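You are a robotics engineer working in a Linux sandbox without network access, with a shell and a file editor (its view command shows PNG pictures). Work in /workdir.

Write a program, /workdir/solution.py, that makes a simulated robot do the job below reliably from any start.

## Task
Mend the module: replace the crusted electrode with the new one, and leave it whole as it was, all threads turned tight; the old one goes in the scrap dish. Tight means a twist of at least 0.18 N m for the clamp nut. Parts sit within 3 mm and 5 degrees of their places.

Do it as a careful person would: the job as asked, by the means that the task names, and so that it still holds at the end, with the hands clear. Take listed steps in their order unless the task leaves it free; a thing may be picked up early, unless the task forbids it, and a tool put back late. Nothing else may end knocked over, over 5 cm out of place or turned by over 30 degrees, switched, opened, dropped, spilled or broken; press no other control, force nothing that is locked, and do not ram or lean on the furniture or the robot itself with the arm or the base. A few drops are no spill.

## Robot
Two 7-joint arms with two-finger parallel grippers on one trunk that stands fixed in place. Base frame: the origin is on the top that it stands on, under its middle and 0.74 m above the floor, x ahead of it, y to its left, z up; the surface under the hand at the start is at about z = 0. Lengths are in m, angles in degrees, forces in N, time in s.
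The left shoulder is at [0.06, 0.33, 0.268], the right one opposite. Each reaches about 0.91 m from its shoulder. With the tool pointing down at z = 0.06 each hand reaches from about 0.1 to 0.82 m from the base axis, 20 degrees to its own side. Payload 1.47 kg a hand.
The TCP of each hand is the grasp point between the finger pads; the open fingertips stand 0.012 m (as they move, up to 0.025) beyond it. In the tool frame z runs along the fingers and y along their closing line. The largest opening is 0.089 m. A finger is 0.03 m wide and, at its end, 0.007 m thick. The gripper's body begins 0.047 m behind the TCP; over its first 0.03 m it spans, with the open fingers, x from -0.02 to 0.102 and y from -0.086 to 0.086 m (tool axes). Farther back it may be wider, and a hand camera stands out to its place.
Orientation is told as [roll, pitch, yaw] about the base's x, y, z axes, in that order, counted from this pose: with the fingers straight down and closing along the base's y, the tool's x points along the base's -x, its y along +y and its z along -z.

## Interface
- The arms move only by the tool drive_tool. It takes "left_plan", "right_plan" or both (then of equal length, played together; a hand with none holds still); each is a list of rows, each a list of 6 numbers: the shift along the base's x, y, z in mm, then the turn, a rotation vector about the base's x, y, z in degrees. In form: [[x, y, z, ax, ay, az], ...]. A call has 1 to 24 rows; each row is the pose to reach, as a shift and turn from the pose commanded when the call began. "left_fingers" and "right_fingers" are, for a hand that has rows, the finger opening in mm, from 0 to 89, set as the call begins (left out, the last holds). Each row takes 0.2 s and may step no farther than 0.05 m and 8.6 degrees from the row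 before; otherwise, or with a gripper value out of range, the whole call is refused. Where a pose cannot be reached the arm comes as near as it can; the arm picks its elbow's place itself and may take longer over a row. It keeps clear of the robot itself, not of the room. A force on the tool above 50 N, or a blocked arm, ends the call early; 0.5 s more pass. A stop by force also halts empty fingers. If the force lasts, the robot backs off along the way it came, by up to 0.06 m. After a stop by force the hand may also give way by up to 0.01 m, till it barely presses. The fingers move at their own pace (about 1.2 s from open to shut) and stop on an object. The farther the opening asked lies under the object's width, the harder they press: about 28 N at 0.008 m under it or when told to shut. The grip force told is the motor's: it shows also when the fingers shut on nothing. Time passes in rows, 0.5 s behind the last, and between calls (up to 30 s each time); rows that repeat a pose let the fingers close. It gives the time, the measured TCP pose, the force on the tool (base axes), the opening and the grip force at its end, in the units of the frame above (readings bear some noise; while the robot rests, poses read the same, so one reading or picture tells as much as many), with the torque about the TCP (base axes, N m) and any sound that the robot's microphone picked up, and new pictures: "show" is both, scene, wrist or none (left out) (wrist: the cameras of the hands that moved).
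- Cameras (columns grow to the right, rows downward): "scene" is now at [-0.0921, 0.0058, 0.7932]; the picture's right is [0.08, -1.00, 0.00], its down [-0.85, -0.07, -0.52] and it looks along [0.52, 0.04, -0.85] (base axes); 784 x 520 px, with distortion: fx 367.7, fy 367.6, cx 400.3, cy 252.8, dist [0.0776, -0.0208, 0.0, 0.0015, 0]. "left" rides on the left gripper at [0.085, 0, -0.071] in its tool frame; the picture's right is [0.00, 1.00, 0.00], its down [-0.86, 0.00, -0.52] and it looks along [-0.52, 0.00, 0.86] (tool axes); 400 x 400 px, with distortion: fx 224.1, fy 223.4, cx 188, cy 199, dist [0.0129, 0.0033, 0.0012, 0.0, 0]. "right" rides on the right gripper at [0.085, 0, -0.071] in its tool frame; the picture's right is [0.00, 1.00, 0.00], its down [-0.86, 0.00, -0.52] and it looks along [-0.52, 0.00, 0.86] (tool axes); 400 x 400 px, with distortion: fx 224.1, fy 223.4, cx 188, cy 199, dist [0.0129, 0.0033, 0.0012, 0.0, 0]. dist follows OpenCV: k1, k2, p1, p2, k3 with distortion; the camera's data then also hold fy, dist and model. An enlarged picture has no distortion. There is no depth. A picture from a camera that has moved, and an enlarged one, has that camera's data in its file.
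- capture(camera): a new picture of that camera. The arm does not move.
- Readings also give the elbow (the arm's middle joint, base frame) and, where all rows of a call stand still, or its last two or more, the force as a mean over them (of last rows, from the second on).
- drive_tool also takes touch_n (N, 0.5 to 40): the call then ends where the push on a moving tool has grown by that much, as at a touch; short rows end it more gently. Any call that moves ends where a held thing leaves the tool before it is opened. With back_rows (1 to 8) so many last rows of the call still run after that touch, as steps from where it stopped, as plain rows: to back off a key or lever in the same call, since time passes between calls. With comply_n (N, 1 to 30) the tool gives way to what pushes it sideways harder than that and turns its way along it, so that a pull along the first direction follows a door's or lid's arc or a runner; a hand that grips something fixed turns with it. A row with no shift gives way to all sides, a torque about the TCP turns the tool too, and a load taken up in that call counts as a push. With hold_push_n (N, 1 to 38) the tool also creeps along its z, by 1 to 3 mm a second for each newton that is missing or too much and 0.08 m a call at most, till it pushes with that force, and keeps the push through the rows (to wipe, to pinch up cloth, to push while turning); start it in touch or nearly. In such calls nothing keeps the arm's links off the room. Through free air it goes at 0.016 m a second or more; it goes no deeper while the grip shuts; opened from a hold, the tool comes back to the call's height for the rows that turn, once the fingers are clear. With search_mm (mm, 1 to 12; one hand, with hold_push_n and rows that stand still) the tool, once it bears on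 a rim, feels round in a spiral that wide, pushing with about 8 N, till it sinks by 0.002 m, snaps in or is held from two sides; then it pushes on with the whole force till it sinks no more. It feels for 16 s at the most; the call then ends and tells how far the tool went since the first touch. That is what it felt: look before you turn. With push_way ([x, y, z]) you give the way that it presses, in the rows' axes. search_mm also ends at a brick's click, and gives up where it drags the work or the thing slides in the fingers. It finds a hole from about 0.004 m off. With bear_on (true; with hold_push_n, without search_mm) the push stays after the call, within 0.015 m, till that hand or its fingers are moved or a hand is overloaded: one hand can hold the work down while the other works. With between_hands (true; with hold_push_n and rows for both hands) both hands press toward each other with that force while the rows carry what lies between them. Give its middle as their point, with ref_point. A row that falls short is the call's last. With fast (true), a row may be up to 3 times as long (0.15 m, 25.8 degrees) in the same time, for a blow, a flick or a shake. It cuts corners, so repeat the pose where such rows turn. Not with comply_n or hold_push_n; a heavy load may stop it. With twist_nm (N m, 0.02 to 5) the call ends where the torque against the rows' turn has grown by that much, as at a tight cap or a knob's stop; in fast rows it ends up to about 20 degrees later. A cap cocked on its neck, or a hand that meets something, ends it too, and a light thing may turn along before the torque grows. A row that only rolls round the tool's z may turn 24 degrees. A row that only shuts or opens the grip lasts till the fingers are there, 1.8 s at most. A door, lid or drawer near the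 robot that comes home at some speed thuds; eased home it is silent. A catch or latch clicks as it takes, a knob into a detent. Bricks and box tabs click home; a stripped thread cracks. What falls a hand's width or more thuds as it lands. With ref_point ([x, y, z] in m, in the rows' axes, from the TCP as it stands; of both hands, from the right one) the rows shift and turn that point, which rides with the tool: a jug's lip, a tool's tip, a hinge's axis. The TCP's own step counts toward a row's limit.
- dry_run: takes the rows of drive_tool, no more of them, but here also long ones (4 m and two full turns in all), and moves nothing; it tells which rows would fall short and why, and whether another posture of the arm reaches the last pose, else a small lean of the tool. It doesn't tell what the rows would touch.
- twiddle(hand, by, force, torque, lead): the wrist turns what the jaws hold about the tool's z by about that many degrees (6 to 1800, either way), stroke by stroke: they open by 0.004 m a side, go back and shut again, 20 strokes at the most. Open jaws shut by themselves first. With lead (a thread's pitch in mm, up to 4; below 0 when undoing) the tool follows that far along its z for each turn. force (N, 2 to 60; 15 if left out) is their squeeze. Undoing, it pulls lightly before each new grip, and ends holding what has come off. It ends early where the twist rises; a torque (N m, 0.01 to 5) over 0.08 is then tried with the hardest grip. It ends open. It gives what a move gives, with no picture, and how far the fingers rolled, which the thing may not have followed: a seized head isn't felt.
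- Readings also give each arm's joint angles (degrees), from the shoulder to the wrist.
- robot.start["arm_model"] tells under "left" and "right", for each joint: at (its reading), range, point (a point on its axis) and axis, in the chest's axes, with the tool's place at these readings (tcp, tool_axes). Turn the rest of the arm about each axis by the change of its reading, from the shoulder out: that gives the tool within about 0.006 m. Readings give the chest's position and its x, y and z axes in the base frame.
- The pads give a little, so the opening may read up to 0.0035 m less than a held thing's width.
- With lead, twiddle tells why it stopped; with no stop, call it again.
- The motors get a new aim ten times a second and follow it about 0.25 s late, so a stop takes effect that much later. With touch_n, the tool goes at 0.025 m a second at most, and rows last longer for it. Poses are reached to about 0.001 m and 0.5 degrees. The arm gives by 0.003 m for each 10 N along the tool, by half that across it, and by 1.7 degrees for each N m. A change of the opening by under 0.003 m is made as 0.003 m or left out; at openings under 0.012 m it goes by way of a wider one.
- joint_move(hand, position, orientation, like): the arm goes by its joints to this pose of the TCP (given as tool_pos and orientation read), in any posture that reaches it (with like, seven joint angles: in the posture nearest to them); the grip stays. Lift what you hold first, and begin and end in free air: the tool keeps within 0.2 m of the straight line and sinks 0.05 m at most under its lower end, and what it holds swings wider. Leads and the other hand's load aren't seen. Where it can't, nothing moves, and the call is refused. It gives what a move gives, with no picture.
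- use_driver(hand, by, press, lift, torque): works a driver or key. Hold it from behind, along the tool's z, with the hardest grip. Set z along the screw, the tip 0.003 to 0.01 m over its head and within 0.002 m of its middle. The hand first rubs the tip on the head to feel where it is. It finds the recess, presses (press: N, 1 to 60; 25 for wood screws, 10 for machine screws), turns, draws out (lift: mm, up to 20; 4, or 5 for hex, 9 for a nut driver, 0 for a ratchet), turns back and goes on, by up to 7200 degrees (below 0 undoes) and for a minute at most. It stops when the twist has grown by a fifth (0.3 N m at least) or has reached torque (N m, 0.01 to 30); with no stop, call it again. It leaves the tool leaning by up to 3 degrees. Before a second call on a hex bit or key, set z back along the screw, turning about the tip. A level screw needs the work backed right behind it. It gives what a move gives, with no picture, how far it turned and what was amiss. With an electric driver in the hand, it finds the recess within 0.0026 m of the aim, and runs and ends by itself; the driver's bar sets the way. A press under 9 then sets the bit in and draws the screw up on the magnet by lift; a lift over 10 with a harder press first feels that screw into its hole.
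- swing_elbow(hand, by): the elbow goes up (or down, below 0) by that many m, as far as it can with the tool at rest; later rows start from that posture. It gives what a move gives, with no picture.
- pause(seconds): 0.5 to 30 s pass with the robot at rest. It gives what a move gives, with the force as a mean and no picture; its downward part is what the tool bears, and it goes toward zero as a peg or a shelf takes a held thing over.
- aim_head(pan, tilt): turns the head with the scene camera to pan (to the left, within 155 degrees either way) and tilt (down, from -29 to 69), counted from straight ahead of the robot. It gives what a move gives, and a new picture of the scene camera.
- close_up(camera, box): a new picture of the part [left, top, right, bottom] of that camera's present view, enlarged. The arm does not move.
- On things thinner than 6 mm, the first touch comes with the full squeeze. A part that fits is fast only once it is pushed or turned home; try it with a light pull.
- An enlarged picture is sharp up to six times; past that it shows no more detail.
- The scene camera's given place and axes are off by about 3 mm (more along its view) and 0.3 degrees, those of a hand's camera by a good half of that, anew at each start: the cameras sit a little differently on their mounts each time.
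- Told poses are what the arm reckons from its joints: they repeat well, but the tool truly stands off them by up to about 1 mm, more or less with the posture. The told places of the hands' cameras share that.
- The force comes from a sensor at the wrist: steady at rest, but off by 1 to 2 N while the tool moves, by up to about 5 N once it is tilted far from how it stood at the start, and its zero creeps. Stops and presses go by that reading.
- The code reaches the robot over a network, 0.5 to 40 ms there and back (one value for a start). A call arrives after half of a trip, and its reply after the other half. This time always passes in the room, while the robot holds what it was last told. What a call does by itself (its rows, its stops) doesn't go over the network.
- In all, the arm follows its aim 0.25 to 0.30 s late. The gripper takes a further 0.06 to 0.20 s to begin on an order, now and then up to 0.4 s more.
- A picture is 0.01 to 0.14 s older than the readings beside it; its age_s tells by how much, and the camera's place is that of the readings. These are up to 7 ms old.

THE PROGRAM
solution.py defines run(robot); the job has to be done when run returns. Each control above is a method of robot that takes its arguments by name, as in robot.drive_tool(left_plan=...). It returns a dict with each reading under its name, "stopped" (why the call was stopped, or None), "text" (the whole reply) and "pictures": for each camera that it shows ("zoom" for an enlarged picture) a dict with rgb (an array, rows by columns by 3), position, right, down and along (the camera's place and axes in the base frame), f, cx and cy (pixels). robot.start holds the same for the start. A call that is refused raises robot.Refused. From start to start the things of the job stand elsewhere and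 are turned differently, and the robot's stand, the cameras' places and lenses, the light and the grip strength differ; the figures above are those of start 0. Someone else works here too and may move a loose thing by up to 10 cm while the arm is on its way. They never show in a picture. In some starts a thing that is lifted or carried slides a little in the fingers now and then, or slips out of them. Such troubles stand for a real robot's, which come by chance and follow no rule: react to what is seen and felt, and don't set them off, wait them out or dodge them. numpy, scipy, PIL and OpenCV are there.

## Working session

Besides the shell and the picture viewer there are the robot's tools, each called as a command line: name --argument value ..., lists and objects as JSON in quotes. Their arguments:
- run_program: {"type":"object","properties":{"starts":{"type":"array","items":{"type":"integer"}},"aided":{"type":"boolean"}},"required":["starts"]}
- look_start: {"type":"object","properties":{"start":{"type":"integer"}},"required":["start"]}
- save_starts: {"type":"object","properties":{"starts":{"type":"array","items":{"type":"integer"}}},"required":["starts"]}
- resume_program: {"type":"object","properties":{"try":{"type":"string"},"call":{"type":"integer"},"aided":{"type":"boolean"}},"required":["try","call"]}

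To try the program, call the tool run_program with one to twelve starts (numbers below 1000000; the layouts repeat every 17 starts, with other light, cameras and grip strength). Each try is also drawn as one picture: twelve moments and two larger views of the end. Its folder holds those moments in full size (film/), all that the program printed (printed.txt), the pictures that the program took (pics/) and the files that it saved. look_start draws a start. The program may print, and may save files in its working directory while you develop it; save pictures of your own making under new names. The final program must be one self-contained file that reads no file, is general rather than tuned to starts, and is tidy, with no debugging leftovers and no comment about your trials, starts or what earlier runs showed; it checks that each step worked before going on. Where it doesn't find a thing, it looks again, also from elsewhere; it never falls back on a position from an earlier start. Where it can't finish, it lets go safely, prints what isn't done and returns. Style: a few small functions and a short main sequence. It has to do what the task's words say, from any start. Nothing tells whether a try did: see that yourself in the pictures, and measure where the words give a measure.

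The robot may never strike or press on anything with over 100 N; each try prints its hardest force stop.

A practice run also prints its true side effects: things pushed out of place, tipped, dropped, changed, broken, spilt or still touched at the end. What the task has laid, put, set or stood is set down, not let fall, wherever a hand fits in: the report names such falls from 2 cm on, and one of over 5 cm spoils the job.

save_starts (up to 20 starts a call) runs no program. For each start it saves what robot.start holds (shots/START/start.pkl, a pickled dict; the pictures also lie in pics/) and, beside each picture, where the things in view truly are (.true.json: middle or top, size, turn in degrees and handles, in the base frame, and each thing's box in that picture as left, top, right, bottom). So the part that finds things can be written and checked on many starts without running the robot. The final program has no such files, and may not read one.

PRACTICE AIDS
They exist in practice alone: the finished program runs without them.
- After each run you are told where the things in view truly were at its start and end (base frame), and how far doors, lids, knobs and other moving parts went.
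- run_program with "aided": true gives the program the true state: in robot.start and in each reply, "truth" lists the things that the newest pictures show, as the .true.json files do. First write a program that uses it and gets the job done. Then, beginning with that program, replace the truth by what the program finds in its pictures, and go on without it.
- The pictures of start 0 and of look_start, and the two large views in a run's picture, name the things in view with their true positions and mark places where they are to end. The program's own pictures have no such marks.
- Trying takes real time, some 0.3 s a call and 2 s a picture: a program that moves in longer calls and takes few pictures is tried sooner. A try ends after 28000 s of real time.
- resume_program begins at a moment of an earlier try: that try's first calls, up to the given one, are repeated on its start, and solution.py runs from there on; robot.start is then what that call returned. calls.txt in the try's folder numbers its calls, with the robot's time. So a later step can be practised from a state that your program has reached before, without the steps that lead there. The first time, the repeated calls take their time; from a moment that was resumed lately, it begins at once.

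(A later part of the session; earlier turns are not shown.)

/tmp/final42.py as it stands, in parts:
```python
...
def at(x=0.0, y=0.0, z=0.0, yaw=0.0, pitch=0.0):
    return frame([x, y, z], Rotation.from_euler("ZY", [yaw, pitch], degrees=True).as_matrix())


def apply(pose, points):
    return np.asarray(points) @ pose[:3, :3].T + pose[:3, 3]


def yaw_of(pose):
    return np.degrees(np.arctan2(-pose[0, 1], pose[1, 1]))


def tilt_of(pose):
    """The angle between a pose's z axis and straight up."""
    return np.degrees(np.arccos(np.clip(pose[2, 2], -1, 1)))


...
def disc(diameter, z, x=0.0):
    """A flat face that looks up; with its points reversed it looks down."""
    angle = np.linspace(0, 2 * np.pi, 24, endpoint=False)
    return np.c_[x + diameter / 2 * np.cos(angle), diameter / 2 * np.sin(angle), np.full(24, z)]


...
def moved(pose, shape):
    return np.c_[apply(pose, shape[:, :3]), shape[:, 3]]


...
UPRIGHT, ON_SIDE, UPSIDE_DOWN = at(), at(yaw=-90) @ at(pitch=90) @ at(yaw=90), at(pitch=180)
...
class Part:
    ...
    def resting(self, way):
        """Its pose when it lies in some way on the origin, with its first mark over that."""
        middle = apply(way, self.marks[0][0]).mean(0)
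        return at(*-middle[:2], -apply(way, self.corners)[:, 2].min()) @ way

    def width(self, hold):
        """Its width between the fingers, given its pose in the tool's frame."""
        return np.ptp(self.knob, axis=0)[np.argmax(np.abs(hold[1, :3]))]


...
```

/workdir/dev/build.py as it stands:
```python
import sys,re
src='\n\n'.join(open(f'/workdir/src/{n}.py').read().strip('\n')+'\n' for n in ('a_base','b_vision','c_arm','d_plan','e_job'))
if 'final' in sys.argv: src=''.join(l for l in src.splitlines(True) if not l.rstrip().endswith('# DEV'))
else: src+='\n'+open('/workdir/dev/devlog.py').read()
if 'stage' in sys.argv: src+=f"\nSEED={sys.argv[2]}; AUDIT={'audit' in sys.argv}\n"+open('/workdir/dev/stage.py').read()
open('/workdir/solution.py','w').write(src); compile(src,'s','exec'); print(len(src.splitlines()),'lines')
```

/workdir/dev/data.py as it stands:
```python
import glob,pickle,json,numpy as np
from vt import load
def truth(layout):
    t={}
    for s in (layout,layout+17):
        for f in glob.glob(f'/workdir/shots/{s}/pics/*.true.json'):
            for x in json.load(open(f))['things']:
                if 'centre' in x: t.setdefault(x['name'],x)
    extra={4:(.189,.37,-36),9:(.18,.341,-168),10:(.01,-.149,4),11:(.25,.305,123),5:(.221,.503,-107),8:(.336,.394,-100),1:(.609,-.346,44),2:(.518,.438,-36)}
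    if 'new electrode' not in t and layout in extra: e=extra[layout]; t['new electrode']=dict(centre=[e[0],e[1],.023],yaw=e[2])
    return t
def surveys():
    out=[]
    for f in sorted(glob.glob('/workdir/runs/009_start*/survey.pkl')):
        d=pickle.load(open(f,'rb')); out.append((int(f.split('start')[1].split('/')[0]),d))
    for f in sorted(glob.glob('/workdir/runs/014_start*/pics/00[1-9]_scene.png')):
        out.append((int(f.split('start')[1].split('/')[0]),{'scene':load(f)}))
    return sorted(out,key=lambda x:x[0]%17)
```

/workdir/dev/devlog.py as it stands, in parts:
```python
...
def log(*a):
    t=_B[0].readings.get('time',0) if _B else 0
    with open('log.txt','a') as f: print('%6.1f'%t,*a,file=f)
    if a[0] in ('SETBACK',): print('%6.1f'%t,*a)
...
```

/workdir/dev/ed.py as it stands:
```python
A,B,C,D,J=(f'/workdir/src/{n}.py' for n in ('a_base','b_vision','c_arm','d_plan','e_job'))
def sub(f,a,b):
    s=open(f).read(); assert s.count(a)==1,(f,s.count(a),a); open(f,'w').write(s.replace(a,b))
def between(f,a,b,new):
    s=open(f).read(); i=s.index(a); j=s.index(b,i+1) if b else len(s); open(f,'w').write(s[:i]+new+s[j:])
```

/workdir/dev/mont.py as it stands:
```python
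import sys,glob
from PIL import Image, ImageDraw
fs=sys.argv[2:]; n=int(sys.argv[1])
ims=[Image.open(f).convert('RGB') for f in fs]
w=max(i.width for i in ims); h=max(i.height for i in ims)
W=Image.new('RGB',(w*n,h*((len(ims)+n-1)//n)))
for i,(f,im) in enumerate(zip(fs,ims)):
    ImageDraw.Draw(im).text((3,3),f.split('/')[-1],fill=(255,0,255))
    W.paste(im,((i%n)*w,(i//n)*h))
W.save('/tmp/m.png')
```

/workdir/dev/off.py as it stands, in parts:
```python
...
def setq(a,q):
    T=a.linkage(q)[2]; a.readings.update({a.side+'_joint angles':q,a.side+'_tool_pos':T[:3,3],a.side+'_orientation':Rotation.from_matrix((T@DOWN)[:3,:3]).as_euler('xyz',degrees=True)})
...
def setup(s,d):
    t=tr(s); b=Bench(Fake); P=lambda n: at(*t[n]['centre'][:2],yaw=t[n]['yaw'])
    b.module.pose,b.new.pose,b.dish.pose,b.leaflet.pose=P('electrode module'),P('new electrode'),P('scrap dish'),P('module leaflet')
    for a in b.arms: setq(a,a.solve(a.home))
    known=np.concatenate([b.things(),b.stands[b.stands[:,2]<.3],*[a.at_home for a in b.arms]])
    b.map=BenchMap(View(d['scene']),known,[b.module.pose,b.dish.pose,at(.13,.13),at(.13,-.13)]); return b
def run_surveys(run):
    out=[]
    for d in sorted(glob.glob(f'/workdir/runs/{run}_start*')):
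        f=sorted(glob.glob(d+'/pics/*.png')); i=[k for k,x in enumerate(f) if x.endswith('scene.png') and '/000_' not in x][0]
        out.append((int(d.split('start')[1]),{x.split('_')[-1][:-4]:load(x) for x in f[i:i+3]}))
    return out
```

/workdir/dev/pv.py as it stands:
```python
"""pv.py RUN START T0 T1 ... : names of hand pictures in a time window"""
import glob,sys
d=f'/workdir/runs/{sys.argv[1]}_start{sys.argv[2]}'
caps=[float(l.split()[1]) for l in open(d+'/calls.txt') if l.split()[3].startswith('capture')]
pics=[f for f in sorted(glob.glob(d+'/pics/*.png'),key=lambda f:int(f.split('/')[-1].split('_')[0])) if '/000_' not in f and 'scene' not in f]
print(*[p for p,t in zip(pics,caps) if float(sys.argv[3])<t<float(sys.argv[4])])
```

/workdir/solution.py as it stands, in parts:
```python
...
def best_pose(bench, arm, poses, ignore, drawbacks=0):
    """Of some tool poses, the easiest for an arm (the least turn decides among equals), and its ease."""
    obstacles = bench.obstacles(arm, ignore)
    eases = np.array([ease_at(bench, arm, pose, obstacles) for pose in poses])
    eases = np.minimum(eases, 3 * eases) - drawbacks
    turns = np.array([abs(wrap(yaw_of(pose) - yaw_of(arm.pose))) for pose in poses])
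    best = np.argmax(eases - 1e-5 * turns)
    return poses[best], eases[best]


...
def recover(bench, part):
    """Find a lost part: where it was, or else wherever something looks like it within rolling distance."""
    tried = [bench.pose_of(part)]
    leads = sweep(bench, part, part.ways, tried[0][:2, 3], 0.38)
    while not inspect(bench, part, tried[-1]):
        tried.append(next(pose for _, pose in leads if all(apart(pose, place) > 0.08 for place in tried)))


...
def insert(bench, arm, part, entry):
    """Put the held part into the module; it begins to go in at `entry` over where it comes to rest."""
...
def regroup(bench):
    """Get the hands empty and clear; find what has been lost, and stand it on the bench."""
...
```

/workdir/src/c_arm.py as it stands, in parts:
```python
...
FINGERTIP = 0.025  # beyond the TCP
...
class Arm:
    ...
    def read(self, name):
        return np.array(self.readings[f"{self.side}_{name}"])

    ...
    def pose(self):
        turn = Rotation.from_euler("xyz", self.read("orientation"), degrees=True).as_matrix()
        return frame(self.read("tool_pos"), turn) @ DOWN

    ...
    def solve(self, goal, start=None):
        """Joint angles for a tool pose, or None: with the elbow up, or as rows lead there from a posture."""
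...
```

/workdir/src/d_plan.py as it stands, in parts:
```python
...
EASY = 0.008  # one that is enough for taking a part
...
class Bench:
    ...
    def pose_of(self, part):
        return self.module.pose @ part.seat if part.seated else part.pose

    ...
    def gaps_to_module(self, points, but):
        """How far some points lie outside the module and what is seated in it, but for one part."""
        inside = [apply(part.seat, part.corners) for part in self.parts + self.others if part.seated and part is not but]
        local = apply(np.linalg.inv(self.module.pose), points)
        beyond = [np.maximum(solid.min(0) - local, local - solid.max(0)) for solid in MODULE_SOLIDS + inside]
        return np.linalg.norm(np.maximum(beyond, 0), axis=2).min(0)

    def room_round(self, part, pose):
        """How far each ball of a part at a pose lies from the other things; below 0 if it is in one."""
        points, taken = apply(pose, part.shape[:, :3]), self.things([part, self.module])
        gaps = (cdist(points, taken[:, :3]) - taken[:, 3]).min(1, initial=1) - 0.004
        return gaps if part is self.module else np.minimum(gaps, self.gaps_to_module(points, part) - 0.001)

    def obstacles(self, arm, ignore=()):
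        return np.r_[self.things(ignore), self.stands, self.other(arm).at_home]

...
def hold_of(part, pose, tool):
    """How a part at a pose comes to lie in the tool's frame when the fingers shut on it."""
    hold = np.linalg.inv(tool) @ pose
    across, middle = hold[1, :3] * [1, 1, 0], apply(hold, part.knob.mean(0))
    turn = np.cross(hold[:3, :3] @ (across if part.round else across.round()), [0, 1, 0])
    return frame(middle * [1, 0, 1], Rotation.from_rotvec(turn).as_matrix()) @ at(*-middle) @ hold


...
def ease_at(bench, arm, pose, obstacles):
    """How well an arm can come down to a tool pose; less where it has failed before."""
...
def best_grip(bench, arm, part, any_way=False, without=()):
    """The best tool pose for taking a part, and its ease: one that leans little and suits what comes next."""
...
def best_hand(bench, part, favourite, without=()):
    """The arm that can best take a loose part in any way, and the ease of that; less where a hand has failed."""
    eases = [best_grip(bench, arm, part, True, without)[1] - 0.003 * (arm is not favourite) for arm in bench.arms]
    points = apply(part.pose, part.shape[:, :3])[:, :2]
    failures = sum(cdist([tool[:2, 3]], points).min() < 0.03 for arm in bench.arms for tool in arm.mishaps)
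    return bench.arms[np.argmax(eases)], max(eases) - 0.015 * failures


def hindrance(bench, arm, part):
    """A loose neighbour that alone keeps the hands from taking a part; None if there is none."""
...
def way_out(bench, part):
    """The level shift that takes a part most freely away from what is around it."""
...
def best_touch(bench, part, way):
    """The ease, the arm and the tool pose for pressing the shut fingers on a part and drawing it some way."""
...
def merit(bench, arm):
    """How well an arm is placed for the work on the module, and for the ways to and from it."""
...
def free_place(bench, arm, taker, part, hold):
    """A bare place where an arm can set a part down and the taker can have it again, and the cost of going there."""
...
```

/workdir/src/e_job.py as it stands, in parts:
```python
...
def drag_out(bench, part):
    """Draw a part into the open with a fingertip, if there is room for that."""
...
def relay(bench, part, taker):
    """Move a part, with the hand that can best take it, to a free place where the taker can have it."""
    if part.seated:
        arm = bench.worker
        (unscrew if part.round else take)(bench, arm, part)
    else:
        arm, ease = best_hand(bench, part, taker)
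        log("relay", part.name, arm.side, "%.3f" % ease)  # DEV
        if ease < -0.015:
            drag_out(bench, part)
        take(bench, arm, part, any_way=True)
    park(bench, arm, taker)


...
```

```bash
cd /workdir/dev && cat > k4.py <<'E'
"""offline: random cramped places; follow make_handy kinematically, check true gaps with a fine hand model"""
from off import *
import collections
S={s%17:(s,d) for r in ('020','022','021','027') for s,d in run_surveys(r)}
def cloud(gap):
    tip,side=FINGERTIP-0.013*(gap/.089)**2,gap/2; P=[]
    for z in np.arange(-.047,tip+.001,.004):
        y=np.interp(z,[-.047,tip-.04,tip-.036,tip],[side+.045,side+.022,side+.015,side+.008])
        P+=[[x,s*yy,z] for x in np.linspace(-.016,.016,5) for s in(1,-1) for yy in (side,(side+y)/2,y)]
    P+=[[x,y,z] for x in np.linspace(-.02,.02,3) for y in np.linspace(-.08,.08,17) for z in (-.047,-.06,-.077)]
    P+=[[x,y,z] for x in np.linspace(.02,.102,9) for y in np.linspace(-.05,.05,11) for z in (-.05,-.06,-.077)]
    P+=[[.05*np.cos(a),.05*np.sin(a),z] for a in np.arange(0,6.28,.3) for z in np.arange(-.25,-.08,.015)]
    return np.array(P)
def true_gap(b,p,T,gap):
    P=np.concatenate([apply(T@at(z=z),cloud(gap)) for z in (0,-.02,-.04)]); out={'module':b.gaps_to_module(P,p).min()}
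    for o in (b.cover,b.dish,b.bar,*b.nuts,b.new):
        if o is p or o.seated: continue
        L=apply(np.linalg.inv(o.pose),P); c=o.marks[1][0] if o is b.cover else o.corners
        out[o.name]=min(out.get(o.name,1),np.linalg.norm(np.maximum(np.maximum(c.min(0)-L,L-c.max(0)),0),axis=1).min())
    k=b.leaflet.shape; out['leaflet']=(cdist(P,moved(b.leaflet.pose,k)[:,:3]).min()-.012)
    n=min(out,key=out.get); return out[n],n
def parked(L):
    b=setup(*S[L]); w=b.worker=max(b.arms,key=lambda a:merit(b,a))
    for p in (b.cover,*b.nuts,b.bar):
        p.pose=b.pose_of(p); T=best_grip(b,w,p)[0]; setq(w,w.solve(T)); w.load,w.hold=p,hold_of(p,p.pose,T); p.seated=False
        p.pose=free_place(b,w,w,p,w.hold)[0]; w.load=None
    b.old.seated=False; b.old.pose=b.dish.pose; setq(w,w.rest); return b
def follow(b,p):
    s=''
    for _ in range(5):
        if tilt_of(p.pose)<5:
            T,e=best_grip(b,b.worker,p)
            if e>EASY:
                g,n=true_gap(b,p,T,p.width(np.linalg.inv(T)@p.pose)+.03); return s+'easy'+(f' TOUCH {n} {e:.3f}' if g<=0 else '')
        n=hindrance(b,b.worker,p); q=n or p
        a,e=best_hand(b,q,b.worker)
        if e<-.015:
            w=way_out(b,q); ee,aa,T=best_touch(b,q,w)
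            if ee>-.015:
                g,m=min(true_gap(b,q,x,0) for x in (T,at(*w)@T)); s+='drag'+(f' TOUCH {m} {ee:.3f}' if g<=0 else '')+(' JAM' if min(b.room_round(q,at(*k*w)@q.pose).min() for k in (.2,.5,1))<min(-.002,b.room_round(q,q.pose).min()) else '')+' '; q.pose=at(*w)@q.pose; continue
        T=best_grip(b,a,q,True)[0]
        if ease_at(b,a,T,b.obstacles(a,[q,b.module]))<-.02: return s+f'STUCK {e:.3f}'
        g,m=true_gap(b,q,T,q.width(np.linalg.inv(T)@q.pose)+.02)
        s+=('neighbour' if n else 'relay')+(f' TOUCH {m} {e:.3f}' if g<=0 else '')+' '
        if not n: return s
        n.pose=at(3,3)
    return s+'ENDLESS'
seed=int(sys.argv[1]); rng=np.random.default_rng(seed); tally=collections.Counter()
for L in map(int,sys.argv[3:]):
    b=parked(L); home={p:p.pose.copy() for p in b.parts if not p.seated}
    for k in range(int(sys.argv[2])):
        for p,P in home.items(): p.pose=P.copy()
        p=[b.bar,b.new,b.nuts[0],b.bar,b.new,b.nuts[1]][k%6]; drop=k%12>=6
        while 1:
            way=p.ways[rng.integers(3)] if drop and p is b.new else p.ways[rng.random()<.3] if drop and p.round else UPRIGHT
            c=apply(b.module.pose,[*rng.uniform(-1,1,2)*[.2,.14],0]) if drop else home[p][:3,3]+.1*np.sqrt(rng.uniform(.3,1))*disc(2,0)[rng.integers(24)]
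            P=at(*c[:2],0,yaw_of(b.module.pose if drop else home[p])+rng.normal(0,25 if p is b.bar else 180))@p.resting(way)
            r=b.room_round(p,P); st=(cdist(apply(P,p.shape[:,:3]),b.stands[:,:3])-b.stands[:,3]).min()
            if .005<r.min()<(.03 if drop else .05) and st>.01 and b.map.read(b.map.inland,P[:3,3])>.02: break
            if rng.random()<.002: P=None; break
        if P is None: continue
        p.pose=P
        try: s=follow(b,p)
        except Setback as x: s='SETBACK '+str(x)
        tally[' '.join(w for w in s.split() if w[-1].isalpha())]+=1
        if any(w.isupper() for w in s.split()): print(L,k,p.name,'drop' if drop else 'moved','tilt %.0f'%tilt_of(P),P[:2,3],'room %.3f'%r.min(),s,flush=True)
print(dict(tally))
E
(timeout 570 python3 k4.py 1 12 0 1 2 3 4 5 6 7 8 > /tmp/k4a.txt 2>&1 &) ; timeout 570 python3 k4.py 2 12 9 10 11 12 13 14 15 16 > /tmp/k4b.txt 2>&1; sleep 20; cat /tmp/k4a.txt /tmp/k4b.txt
```

```text
0 0 bar moved tilt 0 [0.186 0.016] room 0.015 relay TOUCH dish -0.008 
0 7 new electrode drop tilt 90 [ 0.52  -0.177] room 0.014 drag drag TOUCH leaflet -0.002 relay 
6 4 new electrode moved tilt 0 [0.484 0.265] room 0.014 relay TOUCH module 0.025 
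7 10 new electrode drop tilt 90 [0.476 0.236] room 0.020 drag TOUCH module 0.001 relay 
8 8 nut drop tilt 90 [0.135 0.032] room 0.008 drag drag STUCK -0.096
{'relay TOUCH dish': 1, 'relay': 45, 'easy': 31, 'drag drag TOUCH leaflet relay': 1, 'drag drag relay': 1, 'neighbour easy': 7, 'drag relay': 7, 'neighbour relay': 6, 'drag drag neighbour relay': 1, 'relay TOUCH module': 1, 'drag TOUCH module relay': 1, 'drag drag STUCK': 1}
10 9 bar drop tilt 0 [0.109 0.01 ] room 0.006 STUCK -0.064
11 8 nut drop tilt 90 [0.395 0.118] room 0.026 drag drag relay TOUCH leaflet -0.004 
11 10 new electrode drop tilt 90 [0.381 0.174] room 0.010 drag drag drag drag drag ENDLESS
12 7 new electrode drop tilt 90 [ 0.083 -0.065] room 0.024 STUCK -0.134
12 9 bar drop tilt 0 [ 0.134 -0.273] room 0.027 STUCK -0.098
13 0 bar moved tilt 0 [0.265 0.063] room 0.010 relay TOUCH nut 0.001 
15 6 bar drop tilt 0 [0.532 0.232] room 0.017 relay TOUCH cover 0.000 
{'easy': 24, 'relay': 40, 'drag relay': 6, 'neighbour easy': 4, 'STUCK': 3, 'neighbour relay': 5, 'drag drag relay TOUCH leaflet': 1, 'drag drag drag drag drag ENDLESS': 1, 'relay TOUCH nut': 1, 'relay TOUCH cover': 1}
```

```bash
cd /workdir && grep -n "3 \* eases\|ease < -0.015\|def drag_out\|def best_touch" src/*.py && python3 - <<'E'
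import sys; sys.path.insert(0,'dev')
from ed import *
sub(D,"np.minimum(eases, 3 * eases)","np.minimum(eases, 5 * eases)")
sub(J,"        if ease < -0.015:\n            drag_out","        if ease < -0.025:\n            drag_out")
sub(D,"max(eases) - 0.015 * failures","max(eases) - 0.02 * failures")
sub('/workdir/dev/k4.py',"if e<-.015:","if e<-.025:")
sub('/workdir/dev/build.py',"open('/workdir/solution.py','w')","if 'cramp' in sys.argv: src+='\\n'+open('/workdir/dev/cramp.py').read()\nopen('/workdir/solution.py','w')")
E
cat > dev/cramp.py <<'E'
# ---- practice only: once the old electrode is scrapped, slide parked parts up to the module's side
_scrap,_way_out,_done=scrap,way_out,[]
def _toward(bench,part,gap):
    M=bench.module.pose; best=None
    for d in disc(2,0):
        for L in np.arange(.01,.26,.004):
            r=bench.room_round(part,at(*L*d)@part.pose).min(); g=bench.gaps_to_module(apply(at(*L*d)@part.pose,part.corners),part).min()
            m=bench.gaps_to_module(apply(at(*L*d)@part.pose,part.shape[:,:3]),part).min()
            if m<gap+.006:
                c=(np.linalg.inv(M)@at(*L*d)@part.pose)[:2,3]; cost=L+2*max(0,abs(c[0])-.04)*(part is bench.bar)
                if best is None or cost<best[0]: best=(cost,L*d)
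                break
            if r<.012: break
    return best and best[1]
def scrap(bench,part):
    global way_out
    _scrap(bench,part)
    for p in (bench.bar,bench.nuts[0],bench.new):
        if p in _done: continue
        _done.append(p)
        try:
            recover(bench,p); w=_toward(bench,p,.012)
            if w is None: continue
            way_out=lambda b,q: w
            try: drag_out(bench,p)
            except Setback as x: log('harness',x,'aim',p.pose[:3,3].round(3))
            way_out=_way_out; regroup(bench); log('harness: now at',p.pose[:3,3].round(3),'tilt %.0f'%tilt_of(p.pose),'room %.3f'%bench.room_round(p,p.pose).min())
        finally: way_out=_way_out
E
python3 dev/build.py cramp
```

```text
src/d_plan.py:252:    eases = np.minimum(eases, 3 * eases) - drawbacks
src/d_plan.py:308:def best_touch(bench, part, way):
src/e_job.py:328:def drag_out(bench, part):
src/e_job.py:353:        if ease < -0.015:
1761 lines
```

run_program --starts '[663,668,664,659,666,662]' --aided true

```text
start 663: the program ran to its end; ended at 1238 s after 626 calls; force stops 0; side effects: none; picture: runs/043_start663/film.png
truly, at the start (base frame, m): electrode module middle [0.478, -0.039, 0.061], turned 167.0 degrees; sodium electrode middle [0.533, -0.051, 0.076], turned 167.0 degrees; new electrode middle [0.732, 0.093, 0.023], turned -27.0 degrees; chloride electrode middle [0.478, -0.039, 0.076], turned 167.0 degrees; calcium electrode middle [0.451, -0.033, 0.076], turned 167.0 degrees; reference electrode middle [0.424, -0.027, 0.076], turned 167.0 degrees; clamp bar middle [0.478, -0.039, 0.105], turned 167.0 degrees; clamp nut middle [0.564, -0.058, 0.119], turned 167.0 degrees; clamp nut middle [0.392, -0.02, 0.119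], turned 167.0 degrees; electrode cover middle [0.478, -0.039, 0.1], turned 167.0 degrees; crusted electrode middle [0.506, -0.045, 0.076], turned 167.0 degrees; dish top [0.226, -0.074, 0.004], turned 142.0 degrees; module leaflet middle [0.558, -0.283, 0.133], turned -166.0 degrees; scrap dish middle [0.226, -0.074, 0.013], turned 142.0 degrees
truly, at the end (base frame, m): electrode module middle [0.477, -0.039, 0.061], turned 167.0 degrees; sodium electrode middle [0.532, -0.051, 0.076], turned 169.0 degrees; new electrode middle [0.505, -0.045, 0.076], turned -13.0 degrees; chloride electrode middle [0.477, -0.039, 0.076], turned 167.0 degrees; calcium electrode middle [0.45, -0.033, 0.076], turned 167.0 degrees; reference electrode middle [0.423, -0.027, 0.076], turned 167.0 degrees; clamp bar middle [0.478, -0.039, 0.105], turned 167.0 degrees; clamp nut middle [0.563, -0.058, 0.119], turned -118.0 degrees; clamp nut middle [0.392, -0.02, 0.119], turned -119.0 degrees; electrode cover middle [0.477, -0.039, 0.1], turned 167.0 degrees; crusted electrode middle [0.225, -0.076, 0.027], turned -172.0 degrees; dish top [0.226, -0.074, 0.004], turned 142.0 degrees; module leaflet middle [0.558, -0.283, 0.133], turned -166.0 degrees
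  72.0 SETBACK the cover slipped out of the fingers

start 668: the program ran to its end; ended at 1258 s after 637 calls; force stops 0; side effects: none; picture: runs/043_start668/film.png
truly, at the start (base frame, m): electrode module middle [0.387, 0.332, 0.061], turned -152.0 degrees; sodium electrode middle [0.436, 0.358, 0.076], turned -152.0 degrees; chloride electrode middle [0.387, 0.332, 0.076], turned -152.0 degrees; calcium electrode middle [0.362, 0.319, 0.076], turned -152.0 degrees; reference electrode middle [0.337, 0.306, 0.076], turned -152.0 degrees; clamp bar middle [0.387, 0.332, 0.105], turned -152.0 degrees; clamp nut middle [0.465, 0.373, 0.119], turned -152.0 degrees; clamp nut middle [0.309, 0.291, 0.119], turned -152.0 degrees; electrode cover middle [0.387, 0.332, 0.1], turned -152.0 degrees; crusted electrode middle [0.412, 0.345, 0.076], turned -152.0 degrees; dish top [0.168, 0.116, 0.004], turned 168.0 degrees; module leaflet middle [0.413, -0.001, 0.133], turned -129.0 degrees; scrap dish middle [0.168, 0.116, 0.013], turned 168.0 degrees
truly, at the end (base frame, m): electrode module middle [0.385, 0.333, 0.061], turned -153.0 degrees; sodium electrode middle [0.435, 0.358, 0.076], turned -153.0 degrees; new electrode middle [0.41, 0.346, 0.076], turned -152.0 degrees; chloride electrode middle [0.385, 0.332, 0.076], turned -153.0 degrees; calcium electrode middle [0.36, 0.32, 0.076], turned -153.0 degrees; reference electrode middle [0.336, 0.307, 0.076], turned -153.0 degrees; clamp bar middle [0.385, 0.332, 0.105], turned -152.0 degrees; clamp nut middle [0.463, 0.373, 0.119], turned 91.0 degrees; clamp nut middle [0.307, 0.292, 0.119], turned -93.0 degrees; electrode cover middle [0.385, 0.333, 0.1], turned -153.0 degrees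; crusted electrode middle [0.177, 0.112, 0.027], turned -148.0 degrees; dish top [0.168, 0.115, 0.004], turned 168.0 degrees
 749.6 SETBACK the bar has moved

start 664: the program ran to its end; ended at 1179 s after 615 calls; force stops 0; side effects: none; picture: runs/043_start664/film.png
truly, at the start (base frame, m): electrode module middle [0.6, -0.156, 0.061], turned 110.0 degrees; sodium electrode middle [0.62, -0.208, 0.076], turned 110.0 degrees; new electrode middle [0.609, -0.346, 0.023], turned 44.0 degrees; chloride electrode middle [0.6, -0.156, 0.076], turned 110.0 degrees; calcium electrode middle [0.591, -0.129, 0.076], turned 110.0 degrees; reference electrode middle [0.581, -0.103, 0.076], turned 110.0 degrees; clamp bar middle [0.6, -0.155, 0.105], turned 110.0 degrees; clamp nut middle [0.631, -0.238, 0.119], turned 110.0 degrees; clamp nut middle [0.57, -0.073, 0.119], turned 110.0 degrees; electrode cover middle [0.6, -0.156, 0.1], turned 110.0 degrees; crusted electrode middle [0.61, -0.182, 0.076], turned 110.0 degrees; dish top [0.556, 0.083, 0.004], turned -12.0 degrees; module leaflet middle [0.416, -0.205, 0.133], turned 92.0 degrees; scrap dish middle [0.556, 0.083, 0.013], turned -12.0 degrees
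truly, at the end (base frame, m): electrode module middle [0.6, -0.155, 0.061], turned 110.0 degrees; sodium electrode middle [0.62, -0.207, 0.076], turned 110.0 degrees; new electrode middle [0.61, -0.182, 0.076], turned 110.0 degrees; chloride electrode middle [0.6, -0.155, 0.076], turned 110.0 degrees; calcium electrode middle [0.591, -0.128, 0.076], turned 110.0 degrees; reference electrode middle [0.581, -0.102, 0.076], turned 110.0 degrees; clamp bar middle [0.601, -0.154, 0.105], turned 110.0 degrees; clamp nut middle [0.631, -0.237, 0.119], turned -79.0 degrees; clamp nut middle [0.57, -0.072, 0.119], turned -84.0 degrees; electrode cover middle [0.6, -0.155, 0.1], turned 110.0 degrees; crusted electrode middle [0.556, 0.081, 0.027], turned 123.0 degrees; dish top [0.556, 0.083, 0.004], turned -12.0 degrees; module leaflet middle [0.416, -0.205, 0.133], turned 92.0 degrees
1077.3 SETBACK the cover slipped out of the fingers

start 659: the program ran to its end; ended at 1099 s after 562 calls; force stops 0; side effects: none; picture: runs/043_start659/film.png
truly, at the start (base frame, m): electrode module middle [0.534, 0.06, 0.061], turned 168.0 degrees; sodium electrode middle [0.589, 0.048, 0.076], turned 168.0 degrees; new electrode middle [0.854, 0.133, 0.023], turned 51.0 degrees; chloride electrode middle [0.534, 0.06, 0.076], turned 168.0 degrees; calcium electrode middle [0.507, 0.066, 0.076], turned 168.0 degrees; reference electrode middle [0.479, 0.072, 0.076], turned 168.0 degrees; clamp bar middle [0.534, 0.06, 0.105], turned 168.0 degrees; clamp nut middle [0.62, 0.041, 0.119], turned 168.0 degrees; clamp nut middle [0.448, 0.079, 0.119], turned 168.0 degrees; electrode cover middle [0.534, 0.06, 0.1], turned 168.0 degrees; crusted electrode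 middle [0.561, 0.054, 0.076], turned 168.0 degrees; dish top [0.282, 0.16, 0.004], turned -94.0 degrees; module leaflet middle [0.574, -0.183, 0.133], turned 177.0 degrees; scrap dish middle [0.282, 0.16, 0.013], turned -94.0 degrees
truly, at the end (base frame, m): electrode module middle [0.533, 0.061, 0.061], turned 168.0 degrees; sodium electrode middle [0.588, 0.049, 0.076], turned 167.0 degrees; new electrode middle [0.56, 0.055, 0.076], turned 167.0 degrees; chloride electrode middle [0.533, 0.061, 0.076], turned 168.0 degrees; calcium electrode middle [0.506, 0.067, 0.076], turned 168.0 degrees; reference electrode middle [0.479, 0.073, 0.076], turned 168.0 degrees; clamp bar middle [0.533, 0.061, 0.105], turned 168.0 degrees; clamp nut middle [0.619, 0.042, 0.119], turned -26.0 degrees; clamp nut middle [0.447, 0.079, 0.119], turned -11.0 degrees; electrode cover middle [0.533, 0.061, 0.1], turned 168.0 degrees; crusted electrode middle [0.281, 0.158, 0.027], turned 175.0 degrees; dish top [0.283, 0.159, 0.004], turned -94.0 degrees; module leaflet middle [0.574, -0.183, 0.133], turned 177.0 degrees

start 666: the program ran to its end; ended at 1148 s after 601 calls; force stops 0; side effects: none; picture: runs/043_start666/film.png
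truly, at the start (base frame, m): electrode module middle [0.585, -0.004, 0.061], turned 148.0 degrees; sodium electrode middle [0.632, -0.034, 0.076], turned 148.0 degrees; new electrode middle [0.745, 0.125, 0.023], turned -98.0 degrees; chloride electrode middle [0.585, -0.004, 0.076], turned 148.0 degrees; calcium electrode middle [0.561, 0.011, 0.076], turned 148.0 degrees; reference electrode middle [0.538, 0.026, 0.076], turned 148.0 degrees; clamp bar middle [0.585, -0.004, 0.105], turned 148.0 degrees; clamp nut middle [0.659, -0.051, 0.119], turned 148.0 degrees; clamp nut middle [0.51, 0.043, 0.119], turned 148.0 degrees; electrode cover middle [0.585, -0.004, 0.1], turned 148.0 degrees; crusted electrode middle [0.608, -0.019, 0.076], turned 148.0 degrees; dish top [0.295, 0.094, 0.004], turned -69.0 degrees; module leaflet middle [0.546, -0.279, 0.133], turned -169.0 degrees; scrap dish middle [0.295, 0.094, 0.013], turned -69.0 degrees
truly, at the end (base frame, m): electrode module middle [0.584, -0.004, 0.061], turned 147.0 degrees; sodium electrode middle [0.631, -0.035, 0.076], turned 148.0 degrees; new electrode middle [0.608, -0.02, 0.076], turned -33.0 degrees; chloride electrode middle [0.584, -0.004, 0.076], turned 147.0 degrees; calcium electrode middle [0.561, 0.011, 0.076], turned 147.0 degrees; reference electrode middle [0.537, 0.026, 0.076], turned 147.0 degrees; clamp bar middle [0.584, -0.005, 0.105], turned 147.0 degrees; clamp nut middle [0.658, -0.052, 0.119], turned -59.0 degrees; clamp nut middle [0.51, 0.043, 0.119], turned -119.0 degrees; electrode cover middle [0.584, -0.004, 0.1], turned 147.0 degrees; crusted electrode middle [0.296, 0.095, 0.027], turned 156.0 degrees; dish top [0.295, 0.095, 0.004], turned -69.0 degrees;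 module leaflet middle [0.546, -0.279, 0.133], turned -169.0 degrees

start 662: the program ran to its end; ended at 1321 s after 685 calls; force stops 0; side effects: none; picture: runs/043_start662/film.png
truly, at the start (base frame, m): electrode module middle [0.463, -0.09, 0.061], turned 8.0 degrees; sodium electrode middle [0.407, -0.097, 0.076], turned 8.0 degrees; new electrode middle [0.116, -0.159, 0.023], turned -14.0 degrees; chloride electrode middle [0.463, -0.09, 0.076], turned 8.0 degrees; calcium electrode middle [0.491, -0.086, 0.076], turned 8.0 degrees; reference electrode middle [0.518, -0.082, 0.076], turned 8.0 degrees; clamp bar middle [0.463, -0.09, 0.105], turned 8.0 degrees; clamp nut middle [0.376, -0.102, 0.119], turned 8.0 degrees; clamp nut middle [0.55, -0.078, 0.119], turned 8.0 degrees; electrode cover middle [0.463, -0.09, 0.1], turned 8.0 degrees; crusted electrode middle [0.435, -0.094, 0.076], turned 8.0 degrees; dish top [0.677, 0.073, 0.004], turned -32.0 degrees; module leaflet middle [0.343, 0.15, 0.133], turned 13.0 degrees; scrap dish middle [0.677, 0.073, 0.013], turned -32.0 degrees
truly, at the end (base frame, m): electrode module middle [0.463, -0.09, 0.061], turned 8.0 degrees; sodium electrode middle [0.407, -0.098, 0.076], turned 8.0 degrees; new electrode middle [0.435, -0.094, 0.076], turned 8.0 degrees; chloride electrode middle [0.463, -0.09, 0.076], turned 8.0 degrees; calcium electrode middle [0.49, -0.086, 0.076], turned 8.0 degrees; reference electrode middle [0.518, -0.082, 0.076], turned 8.0 degrees; clamp bar middle [0.463, -0.09, 0.105], turned 8.0 degrees; clamp nut middle [0.375, -0.102, 0.119], turned 173.0 degrees; clamp nut middle [0.55, -0.078, 0.119], turned -173.0 degrees; electrode cover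 middle [0.463, -0.09, 0.1], turned 8.0 degrees; crusted electrode middle [0.675, 0.074, 0.027], turned 21.0 degrees; dish top [0.677, 0.072, 0.004], turned -32.0 degrees; module leaflet middle [0.343, 0.15, 0.133], turned 13.0 degrees
 739.8 SETBACK the right hand touched something on its way down
 760.1 SETBACK the cover has moved
 772.9 SETBACK the cover is not where it was
 820.8 SETBACK the cover has moved
 838.9 SETBACK the cover has moved
 857.7 SETBACK the cover has moved
 875.8 SETBACK the cover has moved
 894.2 SETBACK the cover has moved
```

```bash
cd /workdir && for s in 663 668 664 659 666 662; do echo "== $s"; grep -E "drag|harness|relay|SETBACK" runs/043_start$s/log.txt | cut -c1-150; done
```

```text
== 663
  72.0 SETBACK the cover slipped out of the fingers
 457.5 drag bar 0.024 left [ 0.04443259 -0.01190568  0.        ] [ 0.22   0.069 -0.   ]
 498.5 dragged (45.0 -13.5 -0.6 | -0.2 -0.1 0.1) [-3.   0.   6.4]
 498.5 harness the bar lay too cramped for a grip aim [ 0.265  0.057 -0.   ]
 512.7 harness: now at [ 0.265  0.06  -0.   ] tilt 0 room 0.015
 547.7 drag nut 0.015 left [0.01604678 0.0598874  0.        ] [ 0.4  -0.17 -0.  ]
 569.8 dragged (16.4 57.2 -0.7 | -0.2 -0.2 -0.3) [-1.6 -1.4  5. ]
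 569.8 harness the nut lay too cramped for a grip aim [ 0.416 -0.11  -0.   ]
 584.2 harness: now at [ 0.413 -0.105 -0.   ] tilt 0 room 0.012
 601.4 drag new electrode 0.025 left [-0.10040916 -0.10040916  0.        ] [ 0.732  0.094 -0.   ]
 636.9 dragged (-99.0 -99.9 -0.7 | -0.2 -0.3 0.1) [0.  0.4 4.3]
 636.9 harness the new electrode lay too cramped for a grip aim [ 0.632 -0.007 -0.   ]
 654.5 harness: now at [ 0.629 -0.003 -0.   ] tilt 0 room 0.014
 654.5 relay new electrode left 0.025
 816.8 relay nut left 0.025
== 668
 414.2 drag bar 0.023 left [-0.08306962 -0.02225844  0.        ] [ 0.6    0.331 -0.   ]
 456.1 dragged (-81.4 -22.1 -0.3 | -0.2 -0.3 -0.0) [1.5 0.7 3.8]
 456.1 harness the bar lay too cramped for a grip aim [ 0.517  0.309 -0.   ]
 472.0 harness: now at [ 0.522  0.313 -0.   ] tilt 0 room 0.016
 505.7 drag nut 0.024 left [ 0.01190568 -0.04443259  0.        ] [ 0.341  0.45  -0.   ]
 523.5 dragged (13.1 -42.7 -0.3 | 0.4 -0.6 0.1) [-0.6  1.8  5.8]
 523.5 harness the nut lay too cramped for a grip aim [ 0.353  0.406 -0.   ]
 542.2 harness: now at [ 0.348  0.404 -0.   ] tilt 0 room 0.017
 558.1 drag new electrode 0.018 left [ 0.075      -0.12990381  0.        ] [ 0.222  0.504 -0.   ]
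 591.9 dragged (75.8 -129.2 -0.5 | 0.0 -0.1 0.1) [-1.   0.9  4.4]
 591.9 harness the new electrode lay too cramped for a grip aim [ 0.297  0.374 -0.   ]
 608.9 harness: now at [ 0.291  0.378 -0.   ] tilt 0 room 0.021
 608.9 relay new electrode left 0.020
 708.6 relay bar left 0.025
 749.6 SETBACK the bar has moved
 818.2 relay nut left 0.025
== 664
 433.5 drag nut 0.024 right [-0.0326112   0.12170665  0.        ] [ 0.701 -0.409 -0.   ]
 457.9 dragged (-31.4 121.0 -0.7 | -0.1 -0.1 -0.3) [ 0.8 -0.6  5.2]
 457.9 harness the nut lay too cramped for a grip aim [ 0.668 -0.287 -0.   ]
 472.6 harness: now at [ 0.662 -0.288 -0.   ] tilt 0 room 0.016
 489.2 drag new electrode 0.025 right [0.    0.038 0.   ] [ 0.608 -0.346 -0.   ]
 524.1 dragged (0.8 37.6 -0.5 | -0.3 -0.2 0.0) [ 0.5 -0.8  3.8]
 524.1 harness the new electrode lay too cramped for a grip aim [ 0.608 -0.308 -0.   ]
 538.6 harness: now at [ 0.602 -0.309 -0.   ] tilt 0 room 0.015
 538.6 relay new electrode right 0.025
 703.4 relay nut right 0.025
1077.3 SETBACK the cover slipped out of the fingers
== 659
 385.4 drag bar 0.024 left [ 0.04056888 -0.0108704   0.        ] [ 0.261  0.029 -0.   ]
 420.8 dragged (41.0 -11.6 0.2 | 0.2 0.0 0.0) [-1.4  0.3  6.2]
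 420.8 harness the bar lay too cramped for a grip aim [ 0.301  0.018 -0.   ]
 438.3 harness: now at [ 0.302  0.012 -0.   ] tilt 0 room 0.016
 471.6 drag nut 0.012 right [0.03535534 0.03535534 0.        ] [ 0.36  -0.031 -0.   ]
 496.9 dragged (35.8 35.4 -0.4 | 0.4 -0.3 -0.2) [-1.1 -2.4  5.7]
 496.9 harness the nut lay too cramped for a grip aim [ 0.396  0.005 -0.   ]
 521.1 harness: now at [ 0.393  0.011 -0.   ] tilt 0 room 0.008
 538.8 drag new electrode -1.000 None [-0.16420739 -0.04399924  0.        ] [ 0.854  0.131 -0.   ]
 538.8 harness: now at [ 0.854  0.131 -0.   ] tilt 0 room 0.148
 538.8 relay new electrode left 0.021
 697.1 relay nut left 0.025
== 666
 439.4 drag nut 0.025 right [ 0.0212132 -0.0212132  0.       ] [ 0.459  0.13  -0.   ]
 457.2 dragged (21.6 -19.0 -0.9 | 0.3 -0.2 -0.1) [-1.5  0.7  4.6]
 457.2 harness the nut lay too cramped for a grip aim [ 0.48   0.109 -0.   ]
 475.6 harness: now at [ 0.477  0.104 -0.   ] tilt 0 room 0.016
 498.1 drag new electrode 0.025 left [-0.0834386 -0.0834386  0.       ] [ 0.746  0.125 -0.   ]
 534.9 dragged (-82.0 -82.7 -1.1 | -0.1 -0.4 -0.0) [0.8 0.5 4.9]
 534.9 harness the new electrode lay too cramped for a grip aim [ 0.662  0.041 -0.   ]
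 553.0 harness: now at [ 0.661  0.043 -0.   ] tilt 0 room 0.018
 553.0 relay new electrode right 0.025
 726.0 relay nut right 0.025
== 662
 471.4 drag nut 0.017 right [0.01190568 0.04443259 0.        ] [ 0.359 -0.23  -0.   ]
 493.8 dragged (12.7 43.9 -0.2 | -0.1 -0.2 0.0) [-1.  -1.   4.8]
 493.8 harness the nut lay too cramped for a grip aim [ 0.371 -0.185 -0.   ]
 507.6 harness: now at [ 0.377 -0.189 -0.   ] tilt 0 room 0.021
 521.3 drag new electrode 0.021 left [0.21 0.   0.  ] [ 0.116 -0.158 -0.   ]
 563.8 dragged (209.8 -1.9 -0.8 | -0.3 0.1 -0.1) [-0.9  0.7  4.9]
 563.8 harness the new electrode lay too cramped for a grip aim [ 0.326 -0.158 -0.   ]
 582.2 harness: now at [ 0.325 -0.162 -0.   ] tilt 0 room 0.018
 582.2 relay new electrode right 0.025
 718.6 relay nut right 0.021
 739.8 SETBACK the right hand touched something on its way down
 744.8 relay cover right 0.025
 760.1 SETBACK the cover has moved
 765.2 relay cover right 0.025
 772.9 SETBACK the cover is not where it was
 783.8 relay cover right 0.025
 820.8 SETBACK the cover has moved
 826.0 relay cover right 0.025
 838.9 SETBACK the cover has moved
 844.1 relay cover right 0.025
 857.7 SETBACK the cover has moved
 862.7 relay cover right 0.025
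 875.8 SETBACK the cover has moved
 881.2 relay cover right 0.025
 894.2 SETBACK the cover has moved
 899.5 relay cover right 0.025
 933.3 relay nut right 0.005
```

```bash
cd /workdir && awk '$1>712 && $1<960' runs/043_start662/log.txt | grep -v settle | cut -c1-190; python3 dev/mont.py 5 $(python3 dev/pv.py 043 662 718 925 | tr ' ' '\n' | sed -n '1,6p;11,14p')
```

```text
 712.7 is_down bar (0.3 0.2 -0.0 | 0.4 -0.1 -0.3) [-0.4  0.4  0.2]
 718.6 locate module 0.74 (-0.1 -0.2 -0.0 | 0.0 0.0 -0.1) truth err 0.7 0.6 yaw -0.3 z 0.061/0.025 tilt 0/0
 718.6 confirm bar 0.94 (0.2 -0.0 -0.0 | 0.0 -0.0 -0.1)
 718.6 == screw a nut tight
 718.6 relay nut right 0.021
 730.3 locate nut 0.88 (-0.2 -0.4 -0.0 | 0.0 -0.0 -5.1) truth err 0.7 0.3 yaw -48.0 z 0.008/0.008 tilt 0/0
 730.3 take nut right lean 20 tilt 0
 737.0 locate nut 0.68 (-0.2 0.5 -0.0 | 0.0 -0.0 -5.0) truth err 0.5 0.8 yaw -53.0 z 0.008/0.008 tilt 0/0
 739.8 SETBACK the right hand touched something on its way down
 744.8 relay cover right 0.025
 754.0 locate cover 0.52 (0.0 0.4 -0.0 | 0.0 0.0 -0.6) truth err 0.1 0.4 yaw 0.4 z 0.055/0.055 tilt 0/0
 754.0 take cover right lean 0 tilt 0
 760.1 locate cover 0.32 (0.1 0.4 -0.0 | 0.0 0.0 0.2) truth err 0.2 0.8 yaw 0.6 z 0.055/0.055 tilt 0/0
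 760.1 SETBACK the cover has moved
 765.2 relay cover right 0.025
 772.9 locate cover 0.43 (0.3 0.0 -0.0 | 0.0 0.0 0.0) truth err 0.4 0.4 yaw 0.4 z 0.055/0.055 tilt 0/0
 772.9 SETBACK the cover is not where it was
 783.8 inspect cover [{'centre': [0.56, -0.25, 0.055], 'yaw': 179.0, 'tilt': 0}]
 783.8     0.78 [ 0.56  -0.249 -0.   ] tilt 0 truth err 0.4 0.5 yaw 0.4 z 0.055/0.055 tilt 0/0
 783.8     0.78 [ 0.56  -0.249 -0.   ] tilt 0 truth err 0.4 0.5 yaw 0.4 z 0.055/0.055 tilt 0/0
 783.8     0.34 [ 0.46  -0.087  0.045] tilt 0 truth err -100.4 163.0 yaw 9.0 z 0.055/0.100 tilt 0/0
 783.8     0.26 [0.484 0.022 0.028] tilt 90 truth err -69.2 224.0 yaw 12.2 z 0.055/0.028 tilt 0/90
 783.8     0.24 [0.436 0.07  0.028] tilt 90 truth err -118.0 270.5 yaw -22.6 z 0.055/0.028 tilt 0/90
 783.8 relay cover right 0.025
 815.5 locate cover 0.5 (0.1 0.0 -0.0 | -0.0 0.0 0.0) truth err 0.5 0.6 yaw 0.4 z 0.055/0.055 tilt 0/0
 815.5 take cover right lean 0 tilt 0
 820.8 locate cover 0.41 (-0.1 -0.0 -0.0 | -0.0 0.0 -0.0) truth err 0.4 0.5 yaw 0.4 z 0.055/0.055 tilt 0/0
 820.8 SETBACK the cover has moved
 826.0 relay cover right 0.025
 833.6 locate cover 0.46 (0.0 0.2 -0.0 | -0.0 0.0 -0.0) truth err 0.5 0.7 yaw 0.4 z 0.055/0.055 tilt 0/0
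 833.6 take cover right lean 0 tilt 0
 838.9 locate cover 0.35 (0.1 -0.2 -0.0 | -0.0 0.0 -0.1) truth err 0.7 0.5 yaw 0.3 z 0.055/0.055 tilt 0/0
 838.9 SETBACK the cover has moved
 844.1 relay cover right 0.025
 852.1 locate cover 0.48 (0.0 0.2 -0.0 | -0.0 0.0 -0.0) truth err 0.6 0.9 yaw 0.4 z 0.055/0.055 tilt 0/0
 852.1 take cover right lean 0 tilt 0
 857.7 locate cover 0.41 (-0.1 -0.8 -0.0 | -0.0 0.0 0.0) truth err 0.5 0.1 yaw 0.4 z 0.055/0.055 tilt 0/0
 857.7 SETBACK the cover has moved
 862.7 relay cover right 0.025
 870.5 locate cover 0.62 (-0.2 0.0 -0.0 | -0.0 0.0 -0.1) truth err 0.4 1.0 yaw 0.3 z 0.055/0.055 tilt 0/0
 870.5 take cover right lean 0 tilt 0
 875.8 locate cover 0.43 (0.3 -0.0 -0.0 | -0.0 0.0 0.1) truth err 0.7 0.9 yaw 0.4 z 0.055/0.055 tilt 0/0
 875.8 SETBACK the cover has moved
 881.2 relay cover right 0.025
 889.1 locate cover 0.6 (0.3 -0.1 -0.0 | -0.0 0.0 0.1) truth err 0.7 0.9 yaw 0.4 z 0.055/0.055 tilt 0/0
 889.1 take cover right lean 0 tilt 0
 894.2 locate cover 0.37 (-0.0 -0.3 -0.0 | -0.0 0.0 -0.0) truth err 0.6 0.6 yaw 0.4 z 0.055/0.055 tilt 0/0
 894.2 SETBACK the cover has moved
 899.5 relay cover right 0.025
 907.3 locate cover 0.64 (-0.2 -0.0 -0.0 | -0.0 0.0 0.0) truth err 0.5 0.9 yaw 0.4 z 0.055/0.055 tilt 0/0
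 907.3 take cover right lean 0 tilt 0
 912.8 locate cover 0.46 (0.1 0.1 -0.0 | -0.0 0.0 -0.0) truth err 0.6 1.0 yaw 0.4 z 0.055/0.055 tilt 0/0
 921.7 gap cover 0.0499 27.9 [-1.2  0.3  2.5]
 921.7 hold cover 0.33 (-0.6 0.1 -0.0 | -0.0 0.0 0.0) knob [ 0.3  0.  16.8]
 922.9 lifted [-0.8  0.4 -2.2]
 922.9 carry cover 17 up to 0.135, ends 0.016 over
 929.8 set_down cover True (-0.4 0.0 0.3 | -0.1 -0.1 0.2) [ 0.68 -0.21  0.  ] 0
 933.3 relay nut right 0.005
 943.3 locate nut 0.78 (0.4 -0.5 -0.0 | 0.0 0.0 -0.9) truth err 0.9 0.3 yaw -53.8 z 0.008/0.008 tilt 0/0
 943.3 take nut right lean 0 tilt 0
 950.5 locate nut 0.68 (-0.3 0.6 -0.0 | 0.0 0.0 0.2) truth err 0.6 0.9 yaw -53.7 z 0.008/0.008 tilt 0/0
 955.7 collar 0.01
 957.1 gap nut 0.0275 27.6 [-0.5  0.6  0. ]
 957.1 hold nut 0.66 (-0.1 0.4 0.0 | -0.0 0.0 -1.9) knob [ 0.   0.  17.6]
 958.2 lifted [-0.8  0.5 -0.6]
 958.2 carry nut 12 up to 0.069, ends 0.014 over
```

```bash
cd /workdir && python3 dev/mont.py 4 $(python3 dev/pv.py 043 662 718 765) && awk '$2>728 && $2<746' runs/043_start662/calls.txt; cat $(python3 dev/pv.py 043 662 735 739 | sed 's/png/json/'); grep -n "locate module" runs/043_start662/log.txt | tail -8 | cut -c1-150
```

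```text
360 730.3 s joint_move
361 730.3 s capture
362 731.4 s drive_tool
363 737.0 s drive_tool
364 737.0 s capture
365 738.0 s drive_tool
366 739.8 s drive_tool
367 741.4 s drive_tool
368 742.7 s drive_tool
369 744.8 s drive_tool
{"position": [0.3736, -0.2395, 0.169], "right": [-0.9975, 0.07, 0.0029], "down": [0.0693, 0.9786, 0.194], "along": [0.0108, 0.1937, -0.981], "f": 224.1, "cx": 188.0, "cy": 199.0, "fy": 223.4, "dist": [0.0129, 0.0033, 0.0012, 0.0, 0], "model": "radial", "age_s": 0.033}279: 973.0 locate module 0.76 (-0.1 0.9 -0.0 | 0.0 0.0 0.2) truth err 0.6 1.4 yaw -0.1 z 0.061/0.025 tilt 0/0
296:1012.1 locate module 0.84 (-0.8 -0.8 0.0 | -0.0 0.0 0.2) truth err -0.2 0.6 yaw 0.1 z 0.061/0.025 tilt 0/0
298:1014.0 locate module 0.87 (-0.1 -0.0 0.0 | -0.0 0.0 -0.0) truth err -0.3 0.6 yaw 0.0 z 0.061/0.025 tilt 0/0
328:1121.6 locate module 0.87 (0.1 -0.4 -0.0 | 0.0 0.0 0.0) truth err 0.3 0.3 yaw 0.1 z 0.061/0.025 tilt 0/0
342:1154.8 locate module 0.9 (0.3 -0.0 0.0 | 0.0 0.0 -0.1) truth err 0.6 0.3 yaw -0.0 z 0.061/0.025 tilt 0/0
344:1156.7 locate module 0.9 (-0.0 -0.1 0.0 | 0.0 0.0 -0.0) truth err 0.6 0.2 yaw -0.0 z 0.061/0.026 tilt 0/0
377:1267.5 locate module 0.81 (0.2 -0.0 0.0 | 0.0 0.0 0.0) truth err 0.7 0.4 yaw -0.0 z 0.061/0.026 tilt 0/0
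392:1315.3 locate module 0.82 (0.2 0.0 0.0 | 0.0 0.0 -0.1) truth err 0.9 0.4 yaw -0.1 z 0.061/0.026 tilt 0/0
```

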